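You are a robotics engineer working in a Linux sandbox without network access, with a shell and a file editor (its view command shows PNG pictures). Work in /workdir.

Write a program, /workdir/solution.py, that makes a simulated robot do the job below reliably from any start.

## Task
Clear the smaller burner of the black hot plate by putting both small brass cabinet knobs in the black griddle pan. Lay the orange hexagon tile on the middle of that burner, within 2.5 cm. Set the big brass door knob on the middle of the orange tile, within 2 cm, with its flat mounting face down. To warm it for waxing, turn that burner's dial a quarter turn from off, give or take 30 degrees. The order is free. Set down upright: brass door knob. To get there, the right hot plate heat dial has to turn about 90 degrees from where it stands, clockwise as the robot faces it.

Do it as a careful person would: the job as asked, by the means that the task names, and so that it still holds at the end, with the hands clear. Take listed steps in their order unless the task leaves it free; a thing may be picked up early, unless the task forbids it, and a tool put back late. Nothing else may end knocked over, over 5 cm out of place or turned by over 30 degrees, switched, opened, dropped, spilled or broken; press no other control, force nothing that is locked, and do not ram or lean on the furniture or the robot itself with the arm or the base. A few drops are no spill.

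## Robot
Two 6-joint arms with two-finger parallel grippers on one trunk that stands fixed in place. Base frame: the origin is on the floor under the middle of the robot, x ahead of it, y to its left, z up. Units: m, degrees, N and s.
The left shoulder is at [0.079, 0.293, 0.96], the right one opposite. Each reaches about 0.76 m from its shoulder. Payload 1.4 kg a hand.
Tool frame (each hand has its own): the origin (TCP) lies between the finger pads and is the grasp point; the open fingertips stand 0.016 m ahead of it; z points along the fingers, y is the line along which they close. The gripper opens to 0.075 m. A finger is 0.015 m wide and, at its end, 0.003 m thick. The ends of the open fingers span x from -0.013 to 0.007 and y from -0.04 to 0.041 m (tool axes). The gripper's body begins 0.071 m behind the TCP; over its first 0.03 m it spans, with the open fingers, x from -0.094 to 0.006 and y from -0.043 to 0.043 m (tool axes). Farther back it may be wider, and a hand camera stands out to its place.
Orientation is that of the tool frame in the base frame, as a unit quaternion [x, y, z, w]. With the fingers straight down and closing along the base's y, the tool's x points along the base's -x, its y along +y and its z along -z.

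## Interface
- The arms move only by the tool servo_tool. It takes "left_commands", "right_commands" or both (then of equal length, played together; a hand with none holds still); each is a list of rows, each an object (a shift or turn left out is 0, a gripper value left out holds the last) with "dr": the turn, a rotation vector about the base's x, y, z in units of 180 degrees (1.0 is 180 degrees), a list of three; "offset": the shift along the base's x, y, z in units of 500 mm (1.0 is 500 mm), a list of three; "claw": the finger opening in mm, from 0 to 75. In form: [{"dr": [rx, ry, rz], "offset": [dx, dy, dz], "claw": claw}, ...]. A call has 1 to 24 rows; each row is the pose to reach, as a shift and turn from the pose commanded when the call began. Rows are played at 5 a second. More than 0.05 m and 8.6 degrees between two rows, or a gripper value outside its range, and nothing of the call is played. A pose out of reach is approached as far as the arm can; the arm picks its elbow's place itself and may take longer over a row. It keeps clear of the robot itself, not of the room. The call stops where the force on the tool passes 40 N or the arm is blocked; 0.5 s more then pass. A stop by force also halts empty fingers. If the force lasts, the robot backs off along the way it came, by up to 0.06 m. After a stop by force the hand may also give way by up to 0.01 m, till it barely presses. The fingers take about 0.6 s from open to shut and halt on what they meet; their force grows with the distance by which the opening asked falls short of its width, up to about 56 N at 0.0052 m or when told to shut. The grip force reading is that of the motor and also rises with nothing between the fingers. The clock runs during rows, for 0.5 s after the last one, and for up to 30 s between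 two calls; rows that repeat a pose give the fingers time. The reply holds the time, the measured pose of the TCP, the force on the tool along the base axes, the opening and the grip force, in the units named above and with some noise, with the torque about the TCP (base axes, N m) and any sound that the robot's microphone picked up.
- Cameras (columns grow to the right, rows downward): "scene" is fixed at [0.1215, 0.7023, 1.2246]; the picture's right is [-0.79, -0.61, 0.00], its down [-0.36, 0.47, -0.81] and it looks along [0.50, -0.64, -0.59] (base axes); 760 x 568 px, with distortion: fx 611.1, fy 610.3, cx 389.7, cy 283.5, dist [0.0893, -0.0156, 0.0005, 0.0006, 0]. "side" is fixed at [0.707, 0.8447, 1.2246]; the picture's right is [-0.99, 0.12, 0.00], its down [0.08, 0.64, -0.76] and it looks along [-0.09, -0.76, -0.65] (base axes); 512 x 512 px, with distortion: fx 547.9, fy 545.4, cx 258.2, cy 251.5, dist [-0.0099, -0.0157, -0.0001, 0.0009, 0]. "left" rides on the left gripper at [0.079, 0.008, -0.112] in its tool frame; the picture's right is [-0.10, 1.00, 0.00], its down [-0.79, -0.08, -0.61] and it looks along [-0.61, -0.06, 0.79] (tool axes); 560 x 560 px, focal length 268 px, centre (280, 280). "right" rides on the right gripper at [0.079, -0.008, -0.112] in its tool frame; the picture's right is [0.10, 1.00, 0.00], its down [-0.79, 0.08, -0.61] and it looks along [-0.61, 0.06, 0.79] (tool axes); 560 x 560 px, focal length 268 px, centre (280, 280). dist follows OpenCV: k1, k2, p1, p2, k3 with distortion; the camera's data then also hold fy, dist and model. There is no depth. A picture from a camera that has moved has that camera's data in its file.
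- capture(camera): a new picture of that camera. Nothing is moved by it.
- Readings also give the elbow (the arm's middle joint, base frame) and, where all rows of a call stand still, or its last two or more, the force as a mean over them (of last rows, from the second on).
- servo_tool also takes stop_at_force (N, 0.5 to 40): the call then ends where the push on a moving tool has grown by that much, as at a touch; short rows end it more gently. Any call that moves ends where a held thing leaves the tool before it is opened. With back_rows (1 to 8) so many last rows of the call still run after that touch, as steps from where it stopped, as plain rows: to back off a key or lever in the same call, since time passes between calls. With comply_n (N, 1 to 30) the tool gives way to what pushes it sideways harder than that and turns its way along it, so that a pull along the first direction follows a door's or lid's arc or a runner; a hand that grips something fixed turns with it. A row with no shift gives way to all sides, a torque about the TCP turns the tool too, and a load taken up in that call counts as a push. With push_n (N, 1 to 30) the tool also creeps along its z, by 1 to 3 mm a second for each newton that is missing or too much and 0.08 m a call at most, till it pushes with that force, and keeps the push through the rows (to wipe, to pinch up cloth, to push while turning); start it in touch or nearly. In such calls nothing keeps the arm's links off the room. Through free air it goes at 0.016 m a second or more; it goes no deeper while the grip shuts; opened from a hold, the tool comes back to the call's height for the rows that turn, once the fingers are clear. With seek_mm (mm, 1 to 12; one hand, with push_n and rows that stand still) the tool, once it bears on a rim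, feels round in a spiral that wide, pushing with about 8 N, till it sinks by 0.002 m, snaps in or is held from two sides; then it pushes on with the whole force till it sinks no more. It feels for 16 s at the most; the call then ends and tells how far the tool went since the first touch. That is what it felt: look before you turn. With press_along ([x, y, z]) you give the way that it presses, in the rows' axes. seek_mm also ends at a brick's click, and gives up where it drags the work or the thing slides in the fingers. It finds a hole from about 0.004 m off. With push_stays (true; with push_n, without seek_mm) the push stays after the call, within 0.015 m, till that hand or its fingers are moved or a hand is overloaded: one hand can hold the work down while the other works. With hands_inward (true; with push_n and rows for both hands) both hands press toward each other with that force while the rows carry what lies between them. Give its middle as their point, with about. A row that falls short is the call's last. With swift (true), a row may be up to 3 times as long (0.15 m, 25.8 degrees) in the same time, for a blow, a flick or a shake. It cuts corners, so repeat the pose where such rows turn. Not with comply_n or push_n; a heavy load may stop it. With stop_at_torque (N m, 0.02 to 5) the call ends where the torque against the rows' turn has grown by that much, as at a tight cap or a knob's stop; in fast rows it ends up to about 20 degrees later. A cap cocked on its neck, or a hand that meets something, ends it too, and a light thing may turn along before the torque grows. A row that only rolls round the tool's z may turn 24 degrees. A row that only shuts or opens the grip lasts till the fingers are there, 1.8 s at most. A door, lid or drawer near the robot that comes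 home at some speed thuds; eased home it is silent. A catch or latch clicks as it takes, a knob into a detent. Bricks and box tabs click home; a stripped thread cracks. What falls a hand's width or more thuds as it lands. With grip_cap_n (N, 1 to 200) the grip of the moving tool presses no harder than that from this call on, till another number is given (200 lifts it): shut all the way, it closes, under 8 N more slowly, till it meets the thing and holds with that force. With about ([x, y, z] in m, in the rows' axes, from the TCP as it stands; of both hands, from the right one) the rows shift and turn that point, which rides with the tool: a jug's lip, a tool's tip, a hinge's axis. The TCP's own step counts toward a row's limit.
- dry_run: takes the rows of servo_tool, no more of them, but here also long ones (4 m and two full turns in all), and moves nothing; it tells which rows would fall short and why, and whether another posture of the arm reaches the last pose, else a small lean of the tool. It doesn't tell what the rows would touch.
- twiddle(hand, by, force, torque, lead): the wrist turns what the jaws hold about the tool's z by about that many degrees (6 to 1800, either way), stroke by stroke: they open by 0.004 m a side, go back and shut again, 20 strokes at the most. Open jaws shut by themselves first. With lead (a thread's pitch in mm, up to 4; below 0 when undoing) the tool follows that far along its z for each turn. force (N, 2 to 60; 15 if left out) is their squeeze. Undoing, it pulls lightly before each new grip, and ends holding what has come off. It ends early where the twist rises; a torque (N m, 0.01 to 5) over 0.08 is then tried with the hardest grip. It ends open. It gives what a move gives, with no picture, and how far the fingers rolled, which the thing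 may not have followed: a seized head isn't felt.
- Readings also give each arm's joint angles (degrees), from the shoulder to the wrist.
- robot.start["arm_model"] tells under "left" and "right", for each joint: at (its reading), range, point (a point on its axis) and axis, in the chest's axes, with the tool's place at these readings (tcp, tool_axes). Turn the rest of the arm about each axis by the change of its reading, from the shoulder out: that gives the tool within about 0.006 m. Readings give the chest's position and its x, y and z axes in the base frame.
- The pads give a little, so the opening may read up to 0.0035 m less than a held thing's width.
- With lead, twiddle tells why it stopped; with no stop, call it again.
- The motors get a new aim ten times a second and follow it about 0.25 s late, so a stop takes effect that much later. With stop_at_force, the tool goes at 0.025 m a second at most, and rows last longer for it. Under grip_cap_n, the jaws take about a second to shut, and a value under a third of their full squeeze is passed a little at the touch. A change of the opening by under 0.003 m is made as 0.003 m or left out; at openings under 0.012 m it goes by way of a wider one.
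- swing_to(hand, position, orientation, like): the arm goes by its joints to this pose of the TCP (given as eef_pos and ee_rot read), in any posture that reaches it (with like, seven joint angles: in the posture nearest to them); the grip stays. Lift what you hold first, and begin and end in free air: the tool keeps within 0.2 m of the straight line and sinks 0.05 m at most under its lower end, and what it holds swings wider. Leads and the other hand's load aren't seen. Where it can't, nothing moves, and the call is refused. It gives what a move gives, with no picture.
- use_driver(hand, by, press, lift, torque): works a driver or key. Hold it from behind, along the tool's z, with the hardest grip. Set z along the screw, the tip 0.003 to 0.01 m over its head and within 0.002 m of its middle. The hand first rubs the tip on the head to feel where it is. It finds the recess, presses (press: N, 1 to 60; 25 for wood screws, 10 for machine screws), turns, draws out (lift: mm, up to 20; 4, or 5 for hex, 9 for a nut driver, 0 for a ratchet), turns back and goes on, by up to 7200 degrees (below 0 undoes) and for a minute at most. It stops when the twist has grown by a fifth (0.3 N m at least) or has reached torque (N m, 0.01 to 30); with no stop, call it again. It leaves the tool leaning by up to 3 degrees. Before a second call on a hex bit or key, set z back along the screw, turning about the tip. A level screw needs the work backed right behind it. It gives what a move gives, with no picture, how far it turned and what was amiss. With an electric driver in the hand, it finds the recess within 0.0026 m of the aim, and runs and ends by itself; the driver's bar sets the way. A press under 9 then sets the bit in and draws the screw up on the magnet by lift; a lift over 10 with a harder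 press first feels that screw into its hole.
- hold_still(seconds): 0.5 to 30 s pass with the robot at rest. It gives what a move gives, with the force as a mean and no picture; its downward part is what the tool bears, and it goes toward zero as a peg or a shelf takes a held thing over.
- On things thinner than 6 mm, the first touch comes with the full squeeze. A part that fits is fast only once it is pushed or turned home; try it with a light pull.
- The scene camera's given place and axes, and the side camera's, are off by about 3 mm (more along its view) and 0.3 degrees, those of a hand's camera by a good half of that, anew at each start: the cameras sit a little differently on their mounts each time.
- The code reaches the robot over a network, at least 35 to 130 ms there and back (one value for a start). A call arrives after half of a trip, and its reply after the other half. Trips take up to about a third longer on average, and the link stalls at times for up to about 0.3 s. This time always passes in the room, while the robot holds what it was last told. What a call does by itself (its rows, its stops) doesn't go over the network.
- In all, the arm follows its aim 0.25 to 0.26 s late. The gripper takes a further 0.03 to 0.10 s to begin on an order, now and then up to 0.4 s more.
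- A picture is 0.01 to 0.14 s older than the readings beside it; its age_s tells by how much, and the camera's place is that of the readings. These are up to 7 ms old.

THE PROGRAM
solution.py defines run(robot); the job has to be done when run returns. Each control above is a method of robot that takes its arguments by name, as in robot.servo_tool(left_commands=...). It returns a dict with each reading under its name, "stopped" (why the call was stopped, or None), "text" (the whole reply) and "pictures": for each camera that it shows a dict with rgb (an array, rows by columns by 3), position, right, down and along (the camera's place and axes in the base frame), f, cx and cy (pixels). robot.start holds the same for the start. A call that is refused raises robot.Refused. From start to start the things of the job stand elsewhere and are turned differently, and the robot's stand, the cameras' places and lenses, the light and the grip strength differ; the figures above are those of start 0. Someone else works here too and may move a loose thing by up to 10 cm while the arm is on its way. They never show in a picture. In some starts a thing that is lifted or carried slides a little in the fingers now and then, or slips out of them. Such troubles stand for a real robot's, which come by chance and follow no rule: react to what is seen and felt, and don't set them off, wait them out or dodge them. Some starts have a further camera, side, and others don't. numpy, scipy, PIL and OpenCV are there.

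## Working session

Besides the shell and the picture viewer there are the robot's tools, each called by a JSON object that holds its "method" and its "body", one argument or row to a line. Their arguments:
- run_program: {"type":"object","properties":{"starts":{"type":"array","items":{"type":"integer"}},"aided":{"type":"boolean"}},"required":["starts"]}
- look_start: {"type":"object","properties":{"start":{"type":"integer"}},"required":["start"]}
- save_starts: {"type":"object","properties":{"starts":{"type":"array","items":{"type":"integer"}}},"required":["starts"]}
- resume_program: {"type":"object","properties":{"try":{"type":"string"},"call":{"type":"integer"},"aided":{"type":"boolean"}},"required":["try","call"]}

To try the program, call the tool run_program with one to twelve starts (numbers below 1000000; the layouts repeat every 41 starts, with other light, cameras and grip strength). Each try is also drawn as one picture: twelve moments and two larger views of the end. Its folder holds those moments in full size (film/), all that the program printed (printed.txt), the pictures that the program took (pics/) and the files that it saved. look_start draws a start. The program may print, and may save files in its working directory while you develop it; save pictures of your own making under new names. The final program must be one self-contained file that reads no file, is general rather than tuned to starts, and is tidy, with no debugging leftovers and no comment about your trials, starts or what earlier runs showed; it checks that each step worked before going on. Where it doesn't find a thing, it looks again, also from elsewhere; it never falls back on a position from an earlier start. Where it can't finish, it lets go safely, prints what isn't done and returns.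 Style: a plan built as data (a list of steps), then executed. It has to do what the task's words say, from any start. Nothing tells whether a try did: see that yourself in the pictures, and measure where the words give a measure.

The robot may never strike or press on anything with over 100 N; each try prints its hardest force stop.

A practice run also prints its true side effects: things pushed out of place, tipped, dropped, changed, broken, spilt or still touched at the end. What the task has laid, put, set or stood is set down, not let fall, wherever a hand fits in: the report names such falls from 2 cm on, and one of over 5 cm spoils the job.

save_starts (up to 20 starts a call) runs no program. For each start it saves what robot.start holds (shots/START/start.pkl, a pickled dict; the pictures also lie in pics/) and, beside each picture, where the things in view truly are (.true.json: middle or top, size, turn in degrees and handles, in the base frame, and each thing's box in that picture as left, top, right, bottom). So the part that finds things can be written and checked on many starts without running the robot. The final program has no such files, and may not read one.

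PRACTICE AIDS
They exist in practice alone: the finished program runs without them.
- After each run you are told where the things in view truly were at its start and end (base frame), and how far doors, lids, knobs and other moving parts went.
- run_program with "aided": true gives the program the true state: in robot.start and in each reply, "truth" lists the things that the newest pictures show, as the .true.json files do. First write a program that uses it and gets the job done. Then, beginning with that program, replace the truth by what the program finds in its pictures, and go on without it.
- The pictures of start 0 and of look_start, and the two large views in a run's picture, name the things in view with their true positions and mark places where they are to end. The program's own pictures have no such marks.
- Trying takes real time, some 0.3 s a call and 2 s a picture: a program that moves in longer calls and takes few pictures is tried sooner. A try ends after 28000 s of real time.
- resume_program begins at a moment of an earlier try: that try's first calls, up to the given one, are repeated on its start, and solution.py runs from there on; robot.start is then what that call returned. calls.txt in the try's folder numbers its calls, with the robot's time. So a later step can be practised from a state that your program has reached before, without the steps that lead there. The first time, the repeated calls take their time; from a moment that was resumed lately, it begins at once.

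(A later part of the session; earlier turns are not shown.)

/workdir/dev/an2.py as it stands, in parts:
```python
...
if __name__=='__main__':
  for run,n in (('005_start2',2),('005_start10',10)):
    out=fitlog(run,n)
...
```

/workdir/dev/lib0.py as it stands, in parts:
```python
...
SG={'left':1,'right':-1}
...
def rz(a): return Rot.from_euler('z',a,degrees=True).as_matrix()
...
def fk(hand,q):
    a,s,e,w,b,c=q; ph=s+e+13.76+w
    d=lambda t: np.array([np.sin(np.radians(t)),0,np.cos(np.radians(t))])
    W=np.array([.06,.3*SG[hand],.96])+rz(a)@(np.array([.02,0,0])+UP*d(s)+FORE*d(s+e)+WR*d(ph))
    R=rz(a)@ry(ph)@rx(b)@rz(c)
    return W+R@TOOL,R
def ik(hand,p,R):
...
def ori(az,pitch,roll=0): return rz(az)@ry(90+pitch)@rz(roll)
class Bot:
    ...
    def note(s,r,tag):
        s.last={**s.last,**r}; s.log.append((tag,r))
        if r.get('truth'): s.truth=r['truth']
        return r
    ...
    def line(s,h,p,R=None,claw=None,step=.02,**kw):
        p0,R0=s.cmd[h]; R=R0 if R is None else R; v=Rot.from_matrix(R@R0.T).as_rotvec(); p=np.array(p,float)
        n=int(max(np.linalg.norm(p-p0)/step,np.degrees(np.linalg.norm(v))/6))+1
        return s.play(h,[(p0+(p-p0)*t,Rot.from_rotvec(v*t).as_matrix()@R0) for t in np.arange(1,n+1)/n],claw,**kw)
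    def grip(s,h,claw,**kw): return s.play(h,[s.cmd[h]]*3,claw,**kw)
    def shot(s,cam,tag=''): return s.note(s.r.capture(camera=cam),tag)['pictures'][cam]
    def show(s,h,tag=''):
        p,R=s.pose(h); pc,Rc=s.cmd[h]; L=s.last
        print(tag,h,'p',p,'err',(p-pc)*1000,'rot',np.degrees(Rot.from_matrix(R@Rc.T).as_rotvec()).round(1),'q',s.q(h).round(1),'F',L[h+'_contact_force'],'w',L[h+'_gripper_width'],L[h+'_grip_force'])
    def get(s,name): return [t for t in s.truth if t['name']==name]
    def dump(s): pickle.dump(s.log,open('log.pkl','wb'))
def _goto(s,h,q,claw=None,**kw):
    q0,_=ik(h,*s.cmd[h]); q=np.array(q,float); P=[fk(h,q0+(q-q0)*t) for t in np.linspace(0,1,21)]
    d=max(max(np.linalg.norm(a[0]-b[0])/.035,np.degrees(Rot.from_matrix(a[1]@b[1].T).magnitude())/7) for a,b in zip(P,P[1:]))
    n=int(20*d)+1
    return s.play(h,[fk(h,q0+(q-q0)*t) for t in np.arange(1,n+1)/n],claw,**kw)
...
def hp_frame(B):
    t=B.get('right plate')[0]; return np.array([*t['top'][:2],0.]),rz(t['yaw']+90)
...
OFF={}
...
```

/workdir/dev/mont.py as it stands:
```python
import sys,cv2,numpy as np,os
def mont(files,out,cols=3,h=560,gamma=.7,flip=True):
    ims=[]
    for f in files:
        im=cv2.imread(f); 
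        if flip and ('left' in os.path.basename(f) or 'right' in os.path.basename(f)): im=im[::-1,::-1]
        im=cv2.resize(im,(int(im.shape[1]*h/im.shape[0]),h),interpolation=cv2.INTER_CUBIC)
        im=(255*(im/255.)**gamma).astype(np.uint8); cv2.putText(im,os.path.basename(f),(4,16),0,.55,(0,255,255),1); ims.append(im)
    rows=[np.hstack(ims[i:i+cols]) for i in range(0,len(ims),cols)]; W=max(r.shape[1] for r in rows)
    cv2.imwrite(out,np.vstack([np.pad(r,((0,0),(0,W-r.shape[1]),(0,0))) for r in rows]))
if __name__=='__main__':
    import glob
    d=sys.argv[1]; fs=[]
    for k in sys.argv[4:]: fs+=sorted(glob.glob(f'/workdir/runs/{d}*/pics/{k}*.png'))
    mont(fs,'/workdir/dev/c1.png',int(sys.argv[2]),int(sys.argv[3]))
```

{"method": "run_program", "body": {
  "starts": [10],
  "aided": true
}}

```text
start 10: the program ran to its end; ended at 28 s after 23 calls; force stops 0; side effects: finish nail box is still touched; picture: runs/006_start10/film.png
truly, at the start (base frame, m): cabinet knob middle [0.54, 0.03, 0.527], turned 180.0 degrees; griddle pan middle [0.636, 0.217, 0.537], turned -30.0 degrees; cabinet knob middle [0.6, 0.05, 0.527], turned 180.0 degrees; hexagon floor tile middle [0.45, -0.22, 0.493], turned 180.0 degrees; right plate top [0.59, 0.015, 0.515], turned -90.0 degrees; brass door knob middle [0.579, -0.286, 0.472], turned 13.0 degrees; right hot plate heat dial middle [0.449, 0.015, 0.479], turned to 210.0 degrees (shut 210.0, open 0.0); soda cup middle [0.48, -0.475, 0.815], turned 180.0 degrees; finish nail box middle [0.45, -0.22, 0.465], turned 180.0 degrees; left hot plate heat dial middle [0.449, 0.265, 0.479], turned to 210.0 degrees (shut 210.0, open 0.0); hot plate middle [0.585, 0.14, 0.477], turned -90.0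 degrees
truly, at the end (base frame, m): cabinet knob middle [0.54, 0.03, 0.527], turned 180.0 degrees; griddle pan middle [0.636, 0.217, 0.537], turned -30.0 degrees; cabinet knob middle [0.6, 0.05, 0.527], turned 180.0 degrees; hexagon floor tile middle [0.433, -0.227, 0.496], turned -159.0 degrees; right plate top [0.59, 0.015, 0.515], turned -90.0 degrees; brass door knob middle [0.579, -0.286, 0.472], turned 13.0 degrees; right hot plate heat dial middle [0.449, 0.015, 0.479], turned to 210.0 degrees (shut 210.0, open 0.0); finish nail box middle [0.413, -0.225, 0.47], turned -180.0 degrees; microwave door middle [0.398, -0.614, 0.591], turned to 0.0 degrees (shut 0.0, open 100.0); soda cup middle [0.48, -0.475, 0.815], turned 180.0 degrees; hot plate middle [0.585, 0.14, 0.477], turned -90.0 degrees; left hot plate heat dial middle [0.449, 0.265, 0.479], turned to 210.0 degrees (shut 210.0, open 0.0)
truly, parts that move: right hot plate heat dial turns from 210 (shut) to 0 (open) degrees: 210 at the start, 210 to 210 on the way, 210 at the end; left hot plate heat dial turns from 210 (shut) to 0 (open) degrees: 210 at the start, 210 to 210 on the way, 210 at the end; microwave door turns from 0 (shut) to 100 (open) degrees: 0 at the start, 0 to 0 on the way, 0 at the end
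   TILE ([0.45, -0.22, 0.493], 180.0, 0) ([0.45, -0.22, 0.465], 180.0)
  reached 1 [-4.3552 -1.6525 -1.8026] [1.1, -0.4, 1.0]
  reached 2 [ 3.7717  3.1081 -1.4593] [-0.8, -1.6, 1.9]
  reached 2 [4.1827 0.7223 0.8741] [0.1, 0.7, 4.0]
gripped right p [ 0.4211 -0.2198  0.4968] err [5.8248 3.5532 3.5335] rot [ 0.4 -0.8  0.1] q [ 17.1  96.7  98.1 -77.7  13.3  12.2] F [-0.7, 0.5, 0.9] w 0.0597 22.3
   TILE ([0.467, -0.222, 0.493], -160.0, 0) ([0.45, -0.22, 0.465], 180.0)
  reached 0 [-28.877   -4.5161 -17.6347] [-1.4, -2.4, -9.2]
lifted right p [ 0.3889 -0.2238  0.5053] err [-30.0097  -9.7824 -22.0861] rot [-1.6  5.7  0.2] q [ 17.4  92.8 105.7 -75.7  12.1  12.9] F [-1.4, -2.4, -9.2] w 0.0597 22.5
   TILE ([0.432, -0.227, 0.496], -159.0, 6) ([0.413, -0.226, 0.47], -180.0)
held right p [ 0.3889 -0.2236  0.5053] err [-30.0097  -9.5824 -22.0861] rot [-1.7  5.8  0.3] q [ 17.4  92.7 105.7 -75.5  12.1  12.9] F [-2.1, -2.1, -8.5] w 0.0597 22.7
   TILE ([0.433, -0.227, 0.496], -159.0, 6) ([0.413, -0.225, 0.47], -180.0)
```

```bash
cd /workdir/dev; ls ../runs/006_start10/pics/*.png | xargs -n1 basename | tr '\n' ' '; python3 mont.py 006 3 620 '0[0-9][1-9]_right' '0[1-9]0_right'; python3 -c "
import pickle,numpy as np
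np.set_printoptions(precision=2,suppress=True,linewidth=200)
for t,r in pickle.load(open('../runs/006_start10/log.pkl','rb')):
    if t=='lag': print(r['q0'],r['qc']-r['q0'],r['qc']-r['q'])
"
```

```text
000_left.png 000_right.png 000_scene.png 000_side.png 002_scene.png 004_right.png 014_right.png 018_right.png 019_scene.png 021_right.png 022_scene.png 025_right.png 026_scene.png [ 19.    83.4  115.84 -81.4   14.    12.7 ] [ -1.19  10.49 -10.37  -0.72  -0.65   1.02] [-0.19  0.89 -0.07 -0.42 -0.05  0.32]
[ 18.    93.   105.54 -81.7   13.4   13.4 ] [ 0.61  1.09  1.13  0.58  0.95 -0.68] [ 0.41  0.89  0.23 -0.02  0.55 -0.08]
[ 18.2   93.2  106.44 -81.1   13.8   12.8 ] [ 0.41  4.92 -5.61 -0.6   0.55  0.92] [ 0.21  0.92 -0.21 -0.6   0.15  0.52]
[ 18.4   97.2  101.04 -81.1   14.2   13.2 ] [-0.59  1.14  0.99 -0.71 -0.85  0.52] [-0.09  0.74  0.29 -0.51  0.15  0.32]
[ 17.9   97.6  101.74 -81.3   13.2   13.4 ] [ 0.71 -0.88 -0.91  0.6   0.81 -0.68] [ 0.01 -0.78  0.49 -0.4   0.01 -0.18]
[ 18.6   97.5  100.34 -80.3   14.    12.9 ] [-1.8  -1.69 -1.86  2.69 -1.4  -0.87] [-0.2  -1.19  0.54 -0.31  0.   -0.07]
[ 17.    97.    97.94 -77.3   12.6   12.1 ] [ 0.6  -1.68  1.68 -1.12  0.5   0.93] [ 0.2  -0.98  0.38 -0.22  0.2   0.13]
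[ 17.4   96.3   99.24 -78.2   12.9   12.9 ] [-0.6   0.91 -0.76  0.59  0.4  -0.87] [-0.3   0.81 -0.06  0.29  0.3  -0.27]
[ 17.1   96.7   98.14 -77.7   13.3   12.2 ] [ 0.5  -6.23  7.25 -1.27 -0.7   0.83] [ 0.2  -2.33 -0.35 -3.27  0.5   0.13]
```

View /workdir/dev/c1.png

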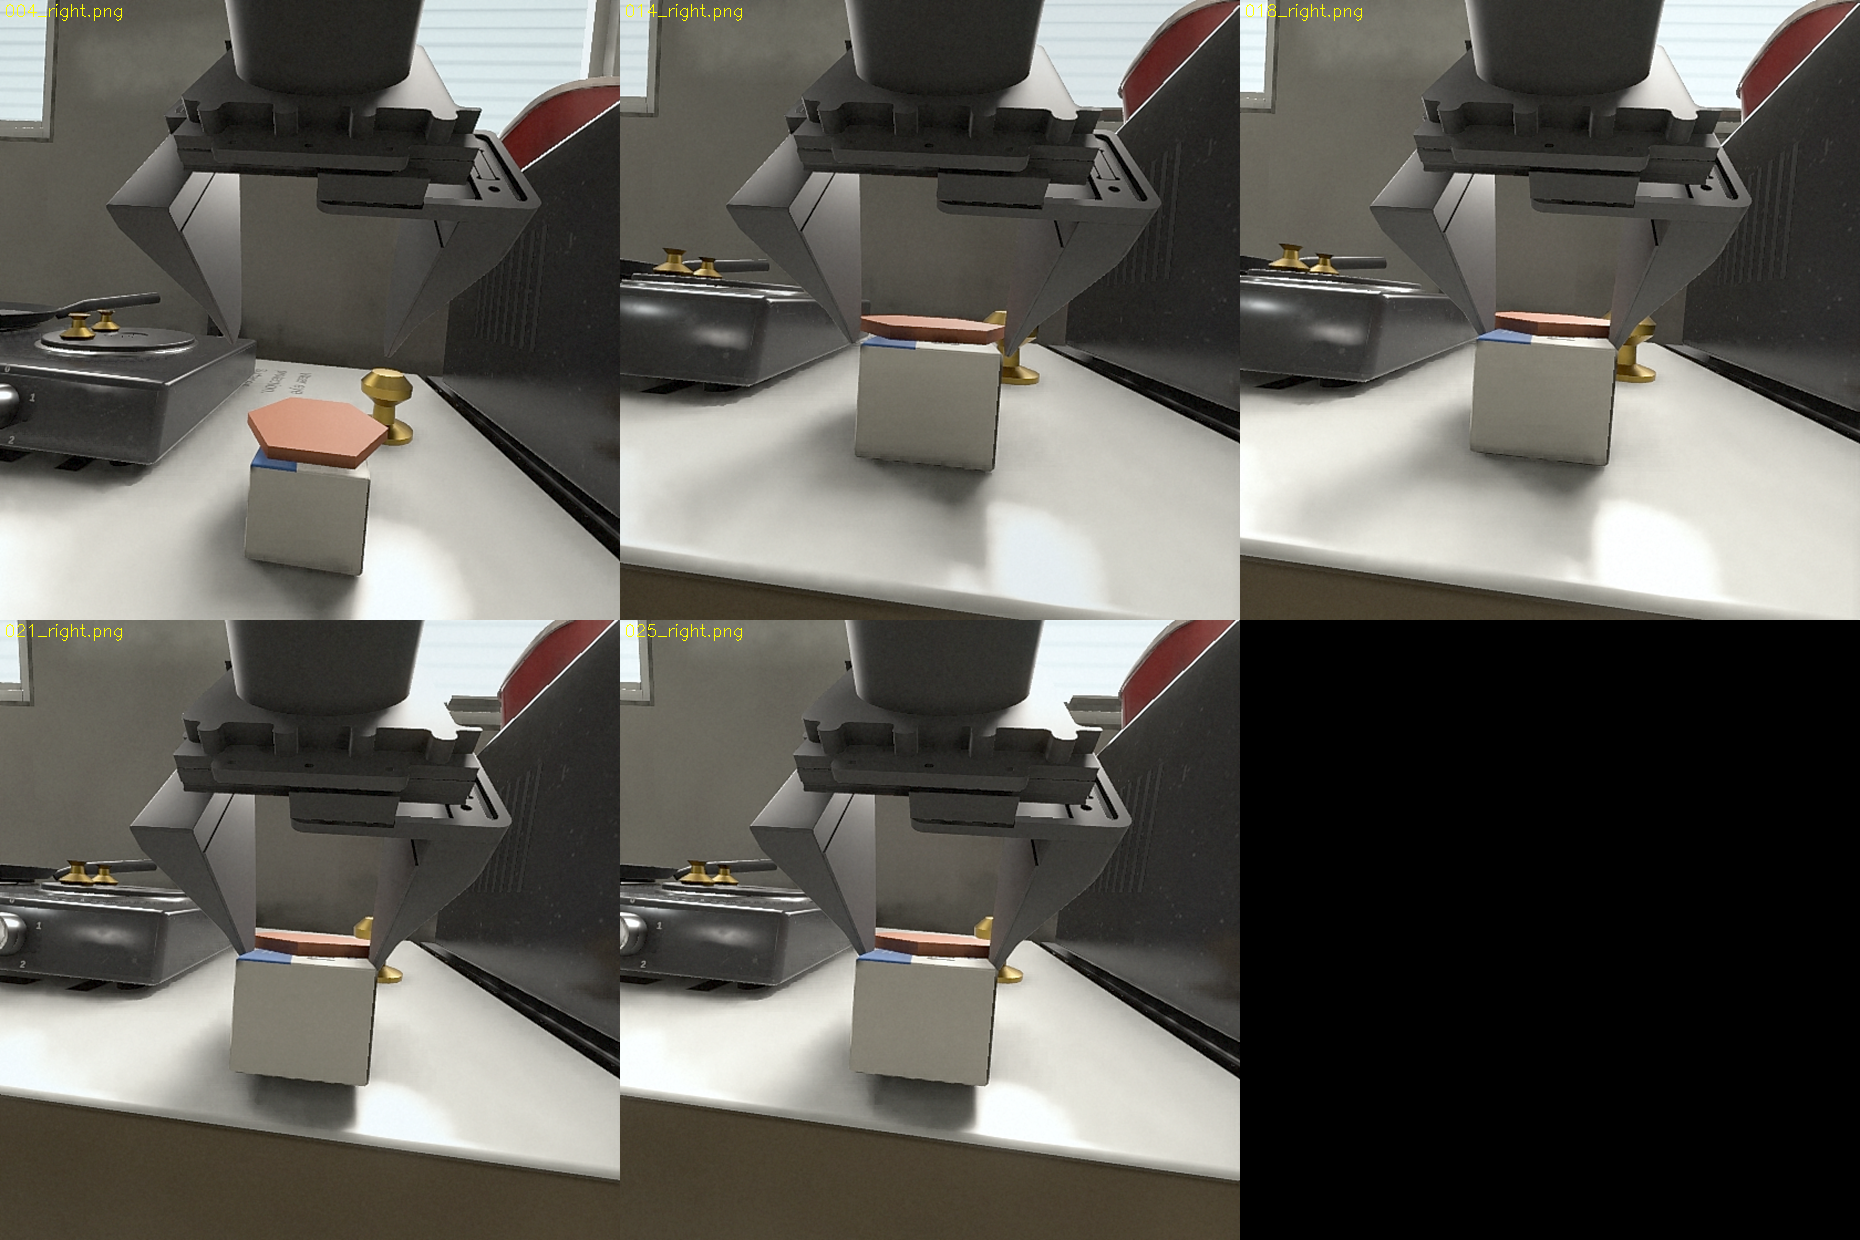

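```bash
cd /workdir/dev; cat > an4.py <<'E'
from lib0 import *
import re
for run in ('005_start2','005_start10'):
  for h in SG:
    rows=[]; prev=None
    for l in open(f'../runs/{run}/printed.txt'):
        if not l.startswith(' '+h): continue
        v=[np.array(x.replace(',',' ').split(),float) for x in re.findall(r'\[([^\]]*)\]',l)]
        p,err,rot,q=v[:4]; R=Rot.from_rotvec(np.radians(-rot)).as_matrix()@fk(h,q)[1]; qc,_=ik(h,fk(h,q)[0]-err/1000,R)
        if prev is not None: rows.append((q,np.sign(q-prev),qc-q))
        prev=q
    S=np.array([r[1] for r in rows]); L=np.array([r[2] for r in rows]); o=[]
    for j in range(6):
        A=np.c_[np.ones(len(S)),S[:,j]]; k=np.linalg.lstsq(A,L[:,j],rcond=None)[0]; o.append((*k,np.std(L[:,j]-A@k)))
    print(run,h); print(np.array(o).T.round(2))
E
python3 an4.py
```

```text
005_start2 left
[[-0.01  0.13 -0.31  0.24 -0.05  0.01]
 [ 0.19  0.67  0.16  0.23  0.18  0.24]
 [ 0.07  0.38  0.5   0.36  0.21  0.13]]
005_start2 right
[[-0.08 -0.17  0.06 -0.16 -0.14 -0.02]
 [ 0.23  0.59  0.3   0.37  0.27  0.33]
 [ 0.19  0.52  0.35  0.33  0.14  0.26]]
005_start10 left
[[ 0.04  0.01 -0.2   0.12 -0.    0.04]
 [ 0.12  0.8   0.14  0.3   0.26  0.33]
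 [ 0.12  0.57  1.23  0.72  0.25  0.18]]
005_start10 right
[[ 0.04 -0.13 -0.06  0.    0.03  0.08]
 [ 0.14  0.75  0.4   0.4   0.27  0.19]
 [ 0.17  0.41  0.38  0.38  0.15  0.29]]
```

```bash
cd /workdir/dev; cat >> lib0.py <<'E'
FRIC=np.array([.17,.75,.25,.3,.22,.25]); PUSH={'left':np.zeros(6),'right':np.zeros(6)}
def _reach(s,h,p,R,claw=None,n=4,step=.02,tol=.0008,**kw):
    qt,ok=ik(h,np.array(p),R); qt=qt-OFF[h]; errs=[]
    if not ok: print('unreachable',qt)
    for i in range(n):
        qc,_=ik(h,*s.cmd[h]); q=s.q(h); e=qt-q
        if i and np.linalg.norm(fk(h,q)[0]-fk(h,qt)[0])<tol: break
        go=abs(e)>np.array([.06,.06,.09,.12,.15,.3]); push=np.where(go,np.sign(e),PUSH[h])
        new=qc+go*e+FRIC*(push-PUSH[h]); PUSH[h]=push; new[2]=max(new[2],5)
        r=s.line(h,*fk(h,new),claw=claw,step=step,**kw); s.log.append(('lag',dict(h=h,q0=q,qt=qt,qc0=qc,qc=new,q=s.q(h))))
        errs.append(round(np.linalg.norm(s.true(h)[0]-p)*1000,1))
        if r['stopped']: break
    print('  reached',np.array(errs),((s.true(h)[0]-p)*1000).round(1),s.last[h+'_contact_force'])
Bot.reach=_reach
def _goto2(s,h,q,**kw):
    q0=s.q(h); r=_goto(s,h,q,**kw); PUSH[h]=np.sign(np.array(q)-q0); return r
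Bot.goto=_goto2
E
cat > e3.py <<'E'
def run(robot):
    OFF['right']=np.array([0.1,-0.25,0.55,-0.23,0.07,-1.21]); OFF['left']=np.array([.64,1.1,-1.99,2.72,-.05,4.56])
    B=Bot(robot); c,Rh=hp_frame(B); h='right'
    B.goto('left',[20,5,115,45,0,0])
    def tile():
        B.shot('scene'); t=B.get('hexagon floor tile'); b=B.get('finish nail box')
        print('   TILE',t and (t[0]['centre'],t[0]['yaw'],t[0]['tilt']),b and (b[0]['centre'],b[0]['yaw'])); return t[0]
    for pitch,corner,dx,dz in ((80,(.007,0,.012),-.018,0),(75,(-.008,0,.014),.018,0),(55,(-.006,0,.016),.018,0)):
        t=tile(); C=np.array(t['centre']); C[2]=.4935; az=(t['yaw']+30)%60-30; R=ori(az,pitch); f=rz(az)[:,0]
        p=C-f*dx+[0,0,dz]-R@np.array(corner); back=-.006*f*np.sign(dx)
        print('==',pitch,ik(h,p,R))
        B.goto(h,ik(h,p+[0,0,.04]+back,R)[0],claw=75)
        B.reach(h,p+back+[0,0,.015],R,n=2); B.reach(h,p+back,R,n=2); B.reach(h,p,R); B.shot(h)
        for w in (72,68,64):
            B.grip(h,w); B.show(h,'gripped'); tile()
            if B.last[h+'_grip_force']>20: break
        B.shot(h)
        if B.last[h+'_grip_force']>20:
            B.reach(h,p+[0,0,.02],R,n=1); B.show(h,'lifted'); B.shot(h); tile()
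            B.note(robot.hold_still(seconds=10),'hold'); B.show(h,'held'); t=tile()
            B.reach(h,p,R,n=2)
        B.grip(h,75); B.reach(h,p+back+[0,0,.04],R,n=1); tile()
    B.dump()
E
cat lib0.py e3.py > ../solution.py
```

```text
(no output)
```

{"method": "run_program", "body": {
  "starts": [10],
  "aided": true
}}

```text
start 10: the program ran to its end; ended at 48 s after 64 calls; force stops 1, the hardest at 40 N; side effects: none; picture: runs/007_start10/film.png
truly, at the start (base frame, m): cabinet knob middle [0.54, 0.03, 0.527], turned 180.0 degrees; griddle pan middle [0.636, 0.217, 0.537], turned -30.0 degrees; cabinet knob middle [0.6, 0.05, 0.527], turned 180.0 degrees; hexagon floor tile middle [0.45, -0.22, 0.493], turned 180.0 degrees; right plate top [0.59, 0.015, 0.515], turned -90.0 degrees; brass door knob middle [0.579, -0.286, 0.472], turned 13.0 degrees; right hot plate heat dial middle [0.449, 0.015, 0.479], turned to 210.0 degrees (shut 210.0, open 0.0); soda cup middle [0.48, -0.475, 0.815], turned 180.0 degrees; finish nail box middle [0.45, -0.22, 0.465], turned 180.0 degrees; left hot plate heat dial middle [0.449, 0.265, 0.479], turned to 210.0 degrees (shut 210.0, open 0.0); hot plate middle [0.585, 0.14, 0.477], turned -90.0 degrees
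truly, at the end (base frame, m): cabinet knob middle [0.54, 0.03, 0.527], turned 180.0 degrees; griddle pan middle [0.636, 0.217, 0.537], turned -30.0 degrees; cabinet knob middle [0.6, 0.05, 0.527], turned 180.0 degrees; hexagon floor tile middle [0.472, -0.222, 0.493], turned 177.0 degrees; right plate top [0.59, 0.015, 0.515], turned -90.0 degrees; brass door knob middle [0.579, -0.286, 0.472], turned 13.0 degrees; right hot plate heat dial middle [0.449, 0.015, 0.479], turned to 210.0 degrees (shut 210.0, open 0.0); finish nail box middle [0.45, -0.22, 0.465], turned -180.0 degrees; soda cup middle [0.48, -0.475, 0.815], turned 180.0 degrees; microwave door middle [0.398, -0.614, 0.591], turned to 0.0 degrees (shut 0.0, open 100.0); hot plate middle [0.585, 0.14, 0.477], turned -90.0 degrees; left hot plate heat dial middle [0.449, 0.265, 0.479], turned to 210.0 degrees (shut 210.0, open 0.0); takeout box middle [0.65, -0.51, 0.77], turned -90.0 degrees
truly, parts that move: right hot plate heat dial turns from 210 (shut) to 0 (open) degrees: 210 at the start, 210 to 210 on the way, 210 at the end; left hot plate heat dial turns from 210 (shut) to 0 (open) degrees: 210 at the start, 210 to 210 on the way, 210 at the end; microwave door turns from 0 (shut) to 100 (open) degrees: 0 at the start, 0 to 0 on the way, 0 at the end
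221, 0.493], 179.0, 0) ([0.45, -0.22, 0.465], 180.0)
   TILE ([0.442, -0.221, 0.493], 179.0, 0) ([0.45, -0.22, 0.465], 180.0)
== 75 (array([ 12.7263,  82.7247,  83.4034, -14.4782,   3.5209,  13.2754]), np.True_)
  reached [2.4 4.3] [-3.9 -1.8 -0.6] [1.8, 0.2, -5.2]
  reached [9.4 8.1] [-7.3 -0.3 -3.6] [-0.4, 0.6, 2.2]
  reached [3.7 1.9 3.  3. ] [2.4 0.7 1.5] [-0.5, 0.1, 1.8]
gripped right p [ 0.4165 -0.2192  0.5052] err [6.3711 3.3217 5.0247] rot [ 0.2 -0.7  0.1] q [ 12.6  82.8  82.3 -13.5   3.5  14.3] F [-0.5, 0.8, 2.2] w 0.0718 0.1
   TILE ([0.456, -0.225, 0.493], 178.0, 0) ([0.45, -0.22, 0.465], 180.0)
gripped right p [ 0.4165 -0.2193  0.5052] err [6.3711 3.2217 5.0247] rot [ 0.2 -0.7  0.1] q [ 12.6  82.8  82.3 -13.4   3.5  14.3] F [-0.9, 0.2, 1.9] w 0.068 0.1
   TILE ([0.457, -0.223, 0.493], 177.0, 0) ([0.45, -0.22, 0.465], 180.0)
gripped right p [ 0.4163 -0.2197  0.5054] err [6.1711 2.8217 5.2247] rot [ 0.1 -0.7 -0.1] q [ 12.6  82.8  82.3 -13.4   3.5  14.3] F [-0.9, 0.1, 2.2] w 0.0638 0.1
   TILE ([0.457, -0.223, 0.493], 177.0, 0) ([0.45, -0.22, 0.465], 180.0)
  reached [1.8] [ 1.8  0.1 -0.2] [0.0, 0.3, -5.1]
   TILE ([0.457, -0.223, 0.493], 177.0, 0) ([0.45, -0.22, 0.465], 180.0)
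   TILE ([0.457, -0.223, 0.493], 177.0, 0) ([0.45, -0.22, 0.465], 180.0)
== 55 (array([ 14.9783,  86.0268,  95.7782, -49.2294,  10.1973,  14.8859]), np.True_)
  reached [1.9 1.5] [ 0.4 -0.4 -1.4] [-1.3, -0.1, 2.6]
  reached [6.9 6.7] [4.8 0.7 4.7] [-5.1, -1.0, 12.4]
STOP stopped in row 1 (right hand): the force on the tool passed its limit at 40 N (the readings are from after the stop); the commanded pose is now the measured one
  reached [3.7 2.8 3.3 8.1] [ 5.7 -0.5  5.8] [-0.7, 0.3, 0.7]
gripped right p [ 0.4318 -0.2201  0.5075] err [-1.2  0.4 -0.7] rot [0.1 0.5 0.1] q [ 15.1  85.4  95.4 -48.8  11.1  16. ] F [-0.8, 0.1, 1.4] w 0.0718 0.1
   TILE ([0.47, -0.223, 0.493], 176.0, 0) ([0.45, -0.22, 0.465], -180.0)
gripped right p [ 0.4319 -0.2201  0.5075] err [-1.1  0.4 -0.7] rot [0.1 0.4 0.1] q [ 15.1  85.4  95.4 -48.9  11.1  16. ] F [0.3, -0.3, 1.6] w 0.068 0.1
   TILE ([0.471, -0.222, 0.493], 175.0, 0) ([0.45, -0.22, 0.465], -180.0)
gripped right p [ 0.4315 -0.2198  0.5072] err [-1.5  0.7 -1. ] rot [0.4 0.6 0.2] q [ 15.   85.4  95.3 -48.7  10.6  16. ] F [-0.7, 0.7, 0.9] w 0.0638 0.1
   TILE ([0.472, -0.222, 0.493], 177.0, 0) ([0.45, -0.22, 0.465], -180.0)
  reached [4.] [0.3 1.5 3.7] [1.0, 0.0, -3.5]
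   TILE ([0.472, -0.222, 0.493], 177.0, 0) ([0.45, -0.22, 0.465], -180.0)
```

```bash
cd /workdir/dev; cat ../runs/007*/printed.txt | sed 's/err.* q / q /' | head -50; python3 mont.py 007 4 480 '0[0-9][1-9]_right' '0[1-9]0_right'
```

```text
   TILE ([0.45, -0.22, 0.493], 180.0, 0) ([0.45, -0.22, 0.465], 180.0)
== 80 (array([10.6052, 89.5841, 57.2258,  9.5975,  1.8314, 10.4476]), np.True_)
  reached [2.8 3.7] [-2.5  0.9 -2.5] [4.7, 0.4, -5.6]
  reached [5.9 3.4] [-2.5  0.9 -2.2] [-5.6, -0.9, 5.4]
  reached [2.2 2.  1.8 5. ] [4.4 1.3 1.8] [0.2, -1.6, 3.5]
gripped right p [ 0.4781 -0.218   0.508 ]  q [10.6 89.8 56.  10.1  1.8 11.9] F [-2.5, -0.8, 2.7] w 0.0718 0.0
   TILE ([0.444, -0.221, 0.493], 180.0, 0) ([0.45, -0.22, 0.465], 180.0)
gripped right p [ 0.4784 -0.2173  0.5079]  q [10.7 89.8 56.  10.   2.  12. ] F [-0.9, -1.0, 1.6] w 0.068 0.0
   TILE ([0.444, -0.221, 0.493], 180.0, 0) ([0.45, -0.22, 0.465], 180.0)
gripped right p [ 0.4778 -0.2174  0.508 ]  q [10.7 89.8 56.  10.3  2.  12. ] F [-4.0, 0.3, 2.9] w 0.0638 0.0
   TILE ([0.444, -0.221, 0.493], 180.0, 0) ([0.45, -0.22, 0.465], 180.0)
  reached [2.5] [-1.8  1.7  0.4] [5.3, 1.4, -7.1]
   TILE ([0.442, -0.221, 0.493], 179.0, 0) ([0.45, -0.22, 0.465], 180.0)
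   TILE ([0.442, -0.221, 0.493], 179.0, 0) ([0.45, -0.22, 0.465], 180.0)
== 75 (array([ 12.7263,  82.7247,  83.4034, -14.4782,   3.5209,  13.2754]), np.True_)
  reached [2.4 4.3] [-3.9 -1.8 -0.6] [1.8, 0.2, -5.2]
  reached [9.4 8.1] [-7.3 -0.3 -3.6] [-0.4, 0.6, 2.2]
  reached [3.7 1.9 3.  3. ] [2.4 0.7 1.5] [-0.5, 0.1, 1.8]
gripped right p [ 0.4165 -0.2192  0.5052]  q [ 12.6  82.8  82.3 -13.5   3.5  14.3] F [-0.5, 0.8, 2.2] w 0.0718 0.1
   TILE ([0.456, -0.225, 0.493], 178.0, 0) ([0.45, -0.22, 0.465], 180.0)
gripped right p [ 0.4165 -0.2193  0.5052]  q [ 12.6  82.8  82.3 -13.4   3.5  14.3] F [-0.9, 0.2, 1.9] w 0.068 0.1
   TILE ([0.457, -0.223, 0.493], 177.0, 0) ([0.45, -0.22, 0.465], 180.0)
gripped right p [ 0.4163 -0.2197  0.5054]  q [ 12.6  82.8  82.3 -13.4   3.5  14.3] F [-0.9, 0.1, 2.2] w 0.0638 0.1
   TILE ([0.457, -0.223, 0.493], 177.0, 0) ([0.45, -0.22, 0.465], 180.0)
  reached [1.8] [ 1.8  0.1 -0.2] [0.0, 0.3, -5.1]
   TILE ([0.457, -0.223, 0.493], 177.0, 0) ([0.45, -0.22, 0.465], 180.0)
   TILE ([0.457, -0.223, 0.493], 177.0, 0) ([0.45, -0.22, 0.465], 180.0)
== 55 (array([ 14.9783,  86.0268,  95.7782, -49.2294,  10.1973,  14.8859]), np.True_)
  reached [1.9 1.5] [ 0.4 -0.4 -1.4] [-1.3, -0.1, 2.6]
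  reached [6.9 6.7] [4.8 0.7 4.7] [-5.1, -1.0, 12.4]
STOP stopped in row 1 (right hand): the force on the tool passed its limit at 40 N (the readings are from after the stop); the commanded pose is now the measured one
  reached [3.7 2.8 3.3 8.1] [ 5.7 -0.5  5.8] [-0.7, 0.3, 0.7]
gripped right p [ 0.4318 -0.2201  0.5075]  q [ 15.1  85.4  95.4 -48.8  11.1  16. ] F [-0.8, 0.1, 1.4] w 0.0718 0.1
   TILE ([0.47, -0.223, 0.493], 176.0, 0) ([0.45, -0.22, 0.465], -180.0)
gripped right p [ 0.4319 -0.2201  0.5075]  q [ 15.1  85.4  95.4 -48.9  11.1  16. ] F [0.3, -0.3, 1.6] w 0.068 0.1
   TILE ([0.471, -0.222, 0.493], 175.0, 0) ([0.45, -0.22, 0.465], -180.0)
gripped right p [ 0.4315 -0.2198  0.5072]  q [ 15.   85.4  95.3 -48.7  10.6  16. ] F [-0.7, 0.7, 0.9] w 0.0638 0.1
   TILE ([0.472, -0.222, 0.493], 177.0, 0) ([0.45, -0.22, 0.465], -180.0)
  reached [4.] [0.3 1.5 3.7] [1.0, 0.0, -3.5]
   TILE ([0.472, -0.222, 0.493], 177.0, 0) ([0.45, -0.22, 0.465], -180.0)
```

```bash
cd /workdir; ls; ls dev runs; cat dev/lib0.py
```

```text
dev
pics
runs
shots
solution.py
start0
dev:
an2.py
an3.py
an4.py
ba.py
c1.png
c2.png
c3.png
c4.png
cal10.pkl
cal2.pkl
crops.py
dim.pkl
e1.py
e2.py
e3.py
ef.py
kin0.py
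lib0.py
m0.png
m1.png
m2.png
mont.py
ov.py
reach.py
top.py
util.py

runs:
004_start0
005_start10
005_start2
006_start10
007_start10
import pickle, time
import numpy as np, cv2
from scipy.spatial.transform import Rotation as Rot
np.set_printoptions(precision=4,suppress=True,linewidth=250)
UP,FORE,WR=0.264,0.2522,0.074
TOOL=np.array([0.044,0,0.1663])
SG={'left':1,'right':-1}
def rx(a): return Rot.from_euler('x',a,degrees=True).as_matrix()
def ry(a): return Rot.from_euler('y',a,degrees=True).as_matrix()
def rz(a): return Rot.from_euler('z',a,degrees=True).as_matrix()
def canon(hand,q):
    s=SG[hand]; return np.array([-s*q[0],q[1],q[3]-13.76,q[4],-s*(q[5]-90),-s*q[6]])
def fk(hand,q):
    a,s,e,w,b,c=q; ph=s+e+13.76+w
    d=lambda t: np.array([np.sin(np.radians(t)),0,np.cos(np.radians(t))])
    W=np.array([.06,.3*SG[hand],.96])+rz(a)@(np.array([.02,0,0])+UP*d(s)+FORE*d(s+e)+WR*d(ph))
    R=rz(a)@ry(ph)@rx(b)@rz(c)
    return W+R@TOOL,R
def ik(hand,p,R):
    W=p-R@TOOL-np.array([.06,.3*SG[hand],.96]); a=np.degrees(np.arctan2(W[1],W[0]))
    M=rz(-a)@R; ph,b,c=Rot.from_matrix(M).as_euler('YXZ',degrees=True); ph%=360
    r=np.hypot(W[0],W[1])-.02-WR*np.sin(np.radians(ph)); z=W[2]-WR*np.cos(np.radians(ph))
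    D=np.hypot(r,z); ce=(D*D-UP*UP-FORE*FORE)/(2*UP*FORE)
    e=np.degrees(np.arccos(np.clip(ce,-1,1)))
    s=np.degrees(np.arctan2(r,z)-np.arctan2(FORE*np.sin(np.radians(e)),UP+FORE*np.cos(np.radians(e))))
    q=np.array([a,s,e,ph-s-e-13.76,b,c])
    ok=ce<=1 and s<=118 and abs(q[3])<=88 and abs(b)<=88 and abs(c)<=118
    return q,ok
def ori(az,pitch,roll=0): return rz(az)@ry(90+pitch)@rz(roll)
class Bot:
    def __init__(s,robot):
        s.r=robot; s.last=robot.start; s.log=[]; s.truth=robot.start.get('truth')
        s.cmd={h:s.pose(h) for h in SG}
    def pose(s,h): return np.array(s.last[h+'_eef_pos']),Rot.from_quat(s.last[h+'_ee_rot']).as_matrix()
    def q(s,h): return canon(h,s.last[h+'_joint angles'])
    def note(s,r,tag):
        s.last={**s.last,**r}; s.log.append((tag,r))
        if r.get('truth'): s.truth=r['truth']
        return r
    def play(s,h,poses,claw=None,tag='',**kw):
        for i in range(0,len(poses),24):
            p0,R0=s.cmd[h]; rows=[]
            for p,R in poses[i:i+24]:
                row={'offset':((p-p0)/.5).tolist(),'dr':(Rot.from_matrix(R@R0.T).as_rotvec()/np.pi).tolist()}
                if claw is not None: row['claw']=claw
                rows.append(row)
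            r=s.note(s.r.servo_tool(**{h+'_commands':rows},**kw),tag); s.cmd[h]=poses[i:i+24][-1]
            if r['stopped']: print('STOP',r['stopped']); s.cmd[h]=s.pose(h); break
        return r
    def line(s,h,p,R=None,claw=None,step=.02,**kw):
        p0,R0=s.cmd[h]; R=R0 if R is None else R; v=Rot.from_matrix(R@R0.T).as_rotvec(); p=np.array(p,float)
        n=int(max(np.linalg.norm(p-p0)/step,np.degrees(np.linalg.norm(v))/6))+1
        return s.play(h,[(p0+(p-p0)*t,Rot.from_rotvec(v*t).as_matrix()@R0) for t in np.arange(1,n+1)/n],claw,**kw)
    def grip(s,h,claw,**kw): return s.play(h,[s.cmd[h]]*3,claw,**kw)
    def shot(s,cam,tag=''): return s.note(s.r.capture(camera=cam),tag)['pictures'][cam]
    def show(s,h,tag=''):
        p,R=s.pose(h); pc,Rc=s.cmd[h]; L=s.last
        print(tag,h,'p',p,'err',(p-pc)*1000,'rot',np.degrees(Rot.from_matrix(R@Rc.T).as_rotvec()).round(1),'q',s.q(h).round(1),'F',L[h+'_contact_force'],'w',L[h+'_gripper_width'],L[h+'_grip_force'])
    def get(s,name): return [t for t in s.truth if t['name']==name]
    def dump(s): pickle.dump(s.log,open('log.pkl','wb'))
def _goto(s,h,q,claw=None,**kw):
    q0,_=ik(h,*s.cmd[h]); q=np.array(q,float); P=[fk(h,q0+(q-q0)*t) for t in np.linspace(0,1,21)]
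    d=max(max(np.linalg.norm(a[0]-b[0])/.035,np.degrees(Rot.from_matrix(a[1]@b[1].T).magnitude())/7) for a,b in zip(P,P[1:]))
    n=int(20*d)+1
    return s.play(h,[fk(h,q0+(q-q0)*t) for t in np.arange(1,n+1)/n],claw,**kw)
Bot.goto=_goto
def hp_frame(B):
    t=B.get('right plate')[0]; return np.array([*t['top'][:2],0.]),rz(t['yaw']+90)
def _note(s,r,tag):
    s.last={**s.last,**r}; s.log.append((tag,r))
    if r.get('truth'): s.truth=r['truth']
    return r
OFF={}
def _true(s,h): return fk(h,s.q(h)+OFF[h])
def _reach(s,h,p,R,claw=None,n=3,**kw):
    qt,ok=ik(h,np.array(p),R); qt=qt-OFF[h]
    if not ok: print('unreachable',qt)
    for i in range(n):
        qc,_=ik(h,*s.cmd[h]); q=s.q(h); e=qt-q
        if i and np.linalg.norm(fk(h,q)[0]-fk(h,qt)[0])<.0007: break
        lag=np.array([.4,.7,.6,.5,.5,.5]); was=qc-q
        new=np.where(abs(e)<.07,qc,qt+np.where((np.sign(was)==np.sign(e))&(i>0),was,lag*np.sign(e)))
        new[2]=max(new[2],5)
        r=s.line(h,*fk(h,new),claw=claw,step=kw.get('step',.02),**{k:v for k,v in kw.items() if k!='step'}); s.log.append(('lag',dict(h=h,q0=q,qc=new,q=s.q(h))))
        if r['stopped']: break
    print('  reached',i,(s.true(h)[0]-p)*1000,s.last[h+'_contact_force'])
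Bot.true=_true; Bot.reach=_reach
FRIC=np.array([.17,.75,.25,.3,.22,.25]); PUSH={'left':np.zeros(6),'right':np.zeros(6)}
def _reach(s,h,p,R,claw=None,n=4,step=.02,tol=.0008,**kw):
    qt,ok=ik(h,np.array(p),R); qt=qt-OFF[h]; errs=[]
    if not ok: print('unreachable',qt)
    for i in range(n):
        qc,_=ik(h,*s.cmd[h]); q=s.q(h); e=qt-q
        if i and np.linalg.norm(fk(h,q)[0]-fk(h,qt)[0])<tol: break
        go=abs(e)>np.array([.06,.06,.09,.12,.15,.3]); push=np.where(go,np.sign(e),PUSH[h])
        new=qc+go*e+FRIC*(push-PUSH[h]); PUSH[h]=push; new[2]=max(new[2],5)
        r=s.line(h,*fk(h,new),claw=claw,step=step,**kw); s.log.append(('lag',dict(h=h,q0=q,qt=qt,qc0=qc,qc=new,q=s.q(h))))
        errs.append(round(np.linalg.norm(s.true(h)[0]-p)*1000,1))
        if r['stopped']: break
    print('  reached',np.array(errs),((s.true(h)[0]-p)*1000).round(1),s.last[h+'_contact_force'])
Bot.reach=_reach
def _goto2(s,h,q,**kw):
    q0=s.q(h); r=_goto(s,h,q,**kw); PUSH[h]=np.sign(np.array(q)-q0); return r
Bot.goto=_goto2
```

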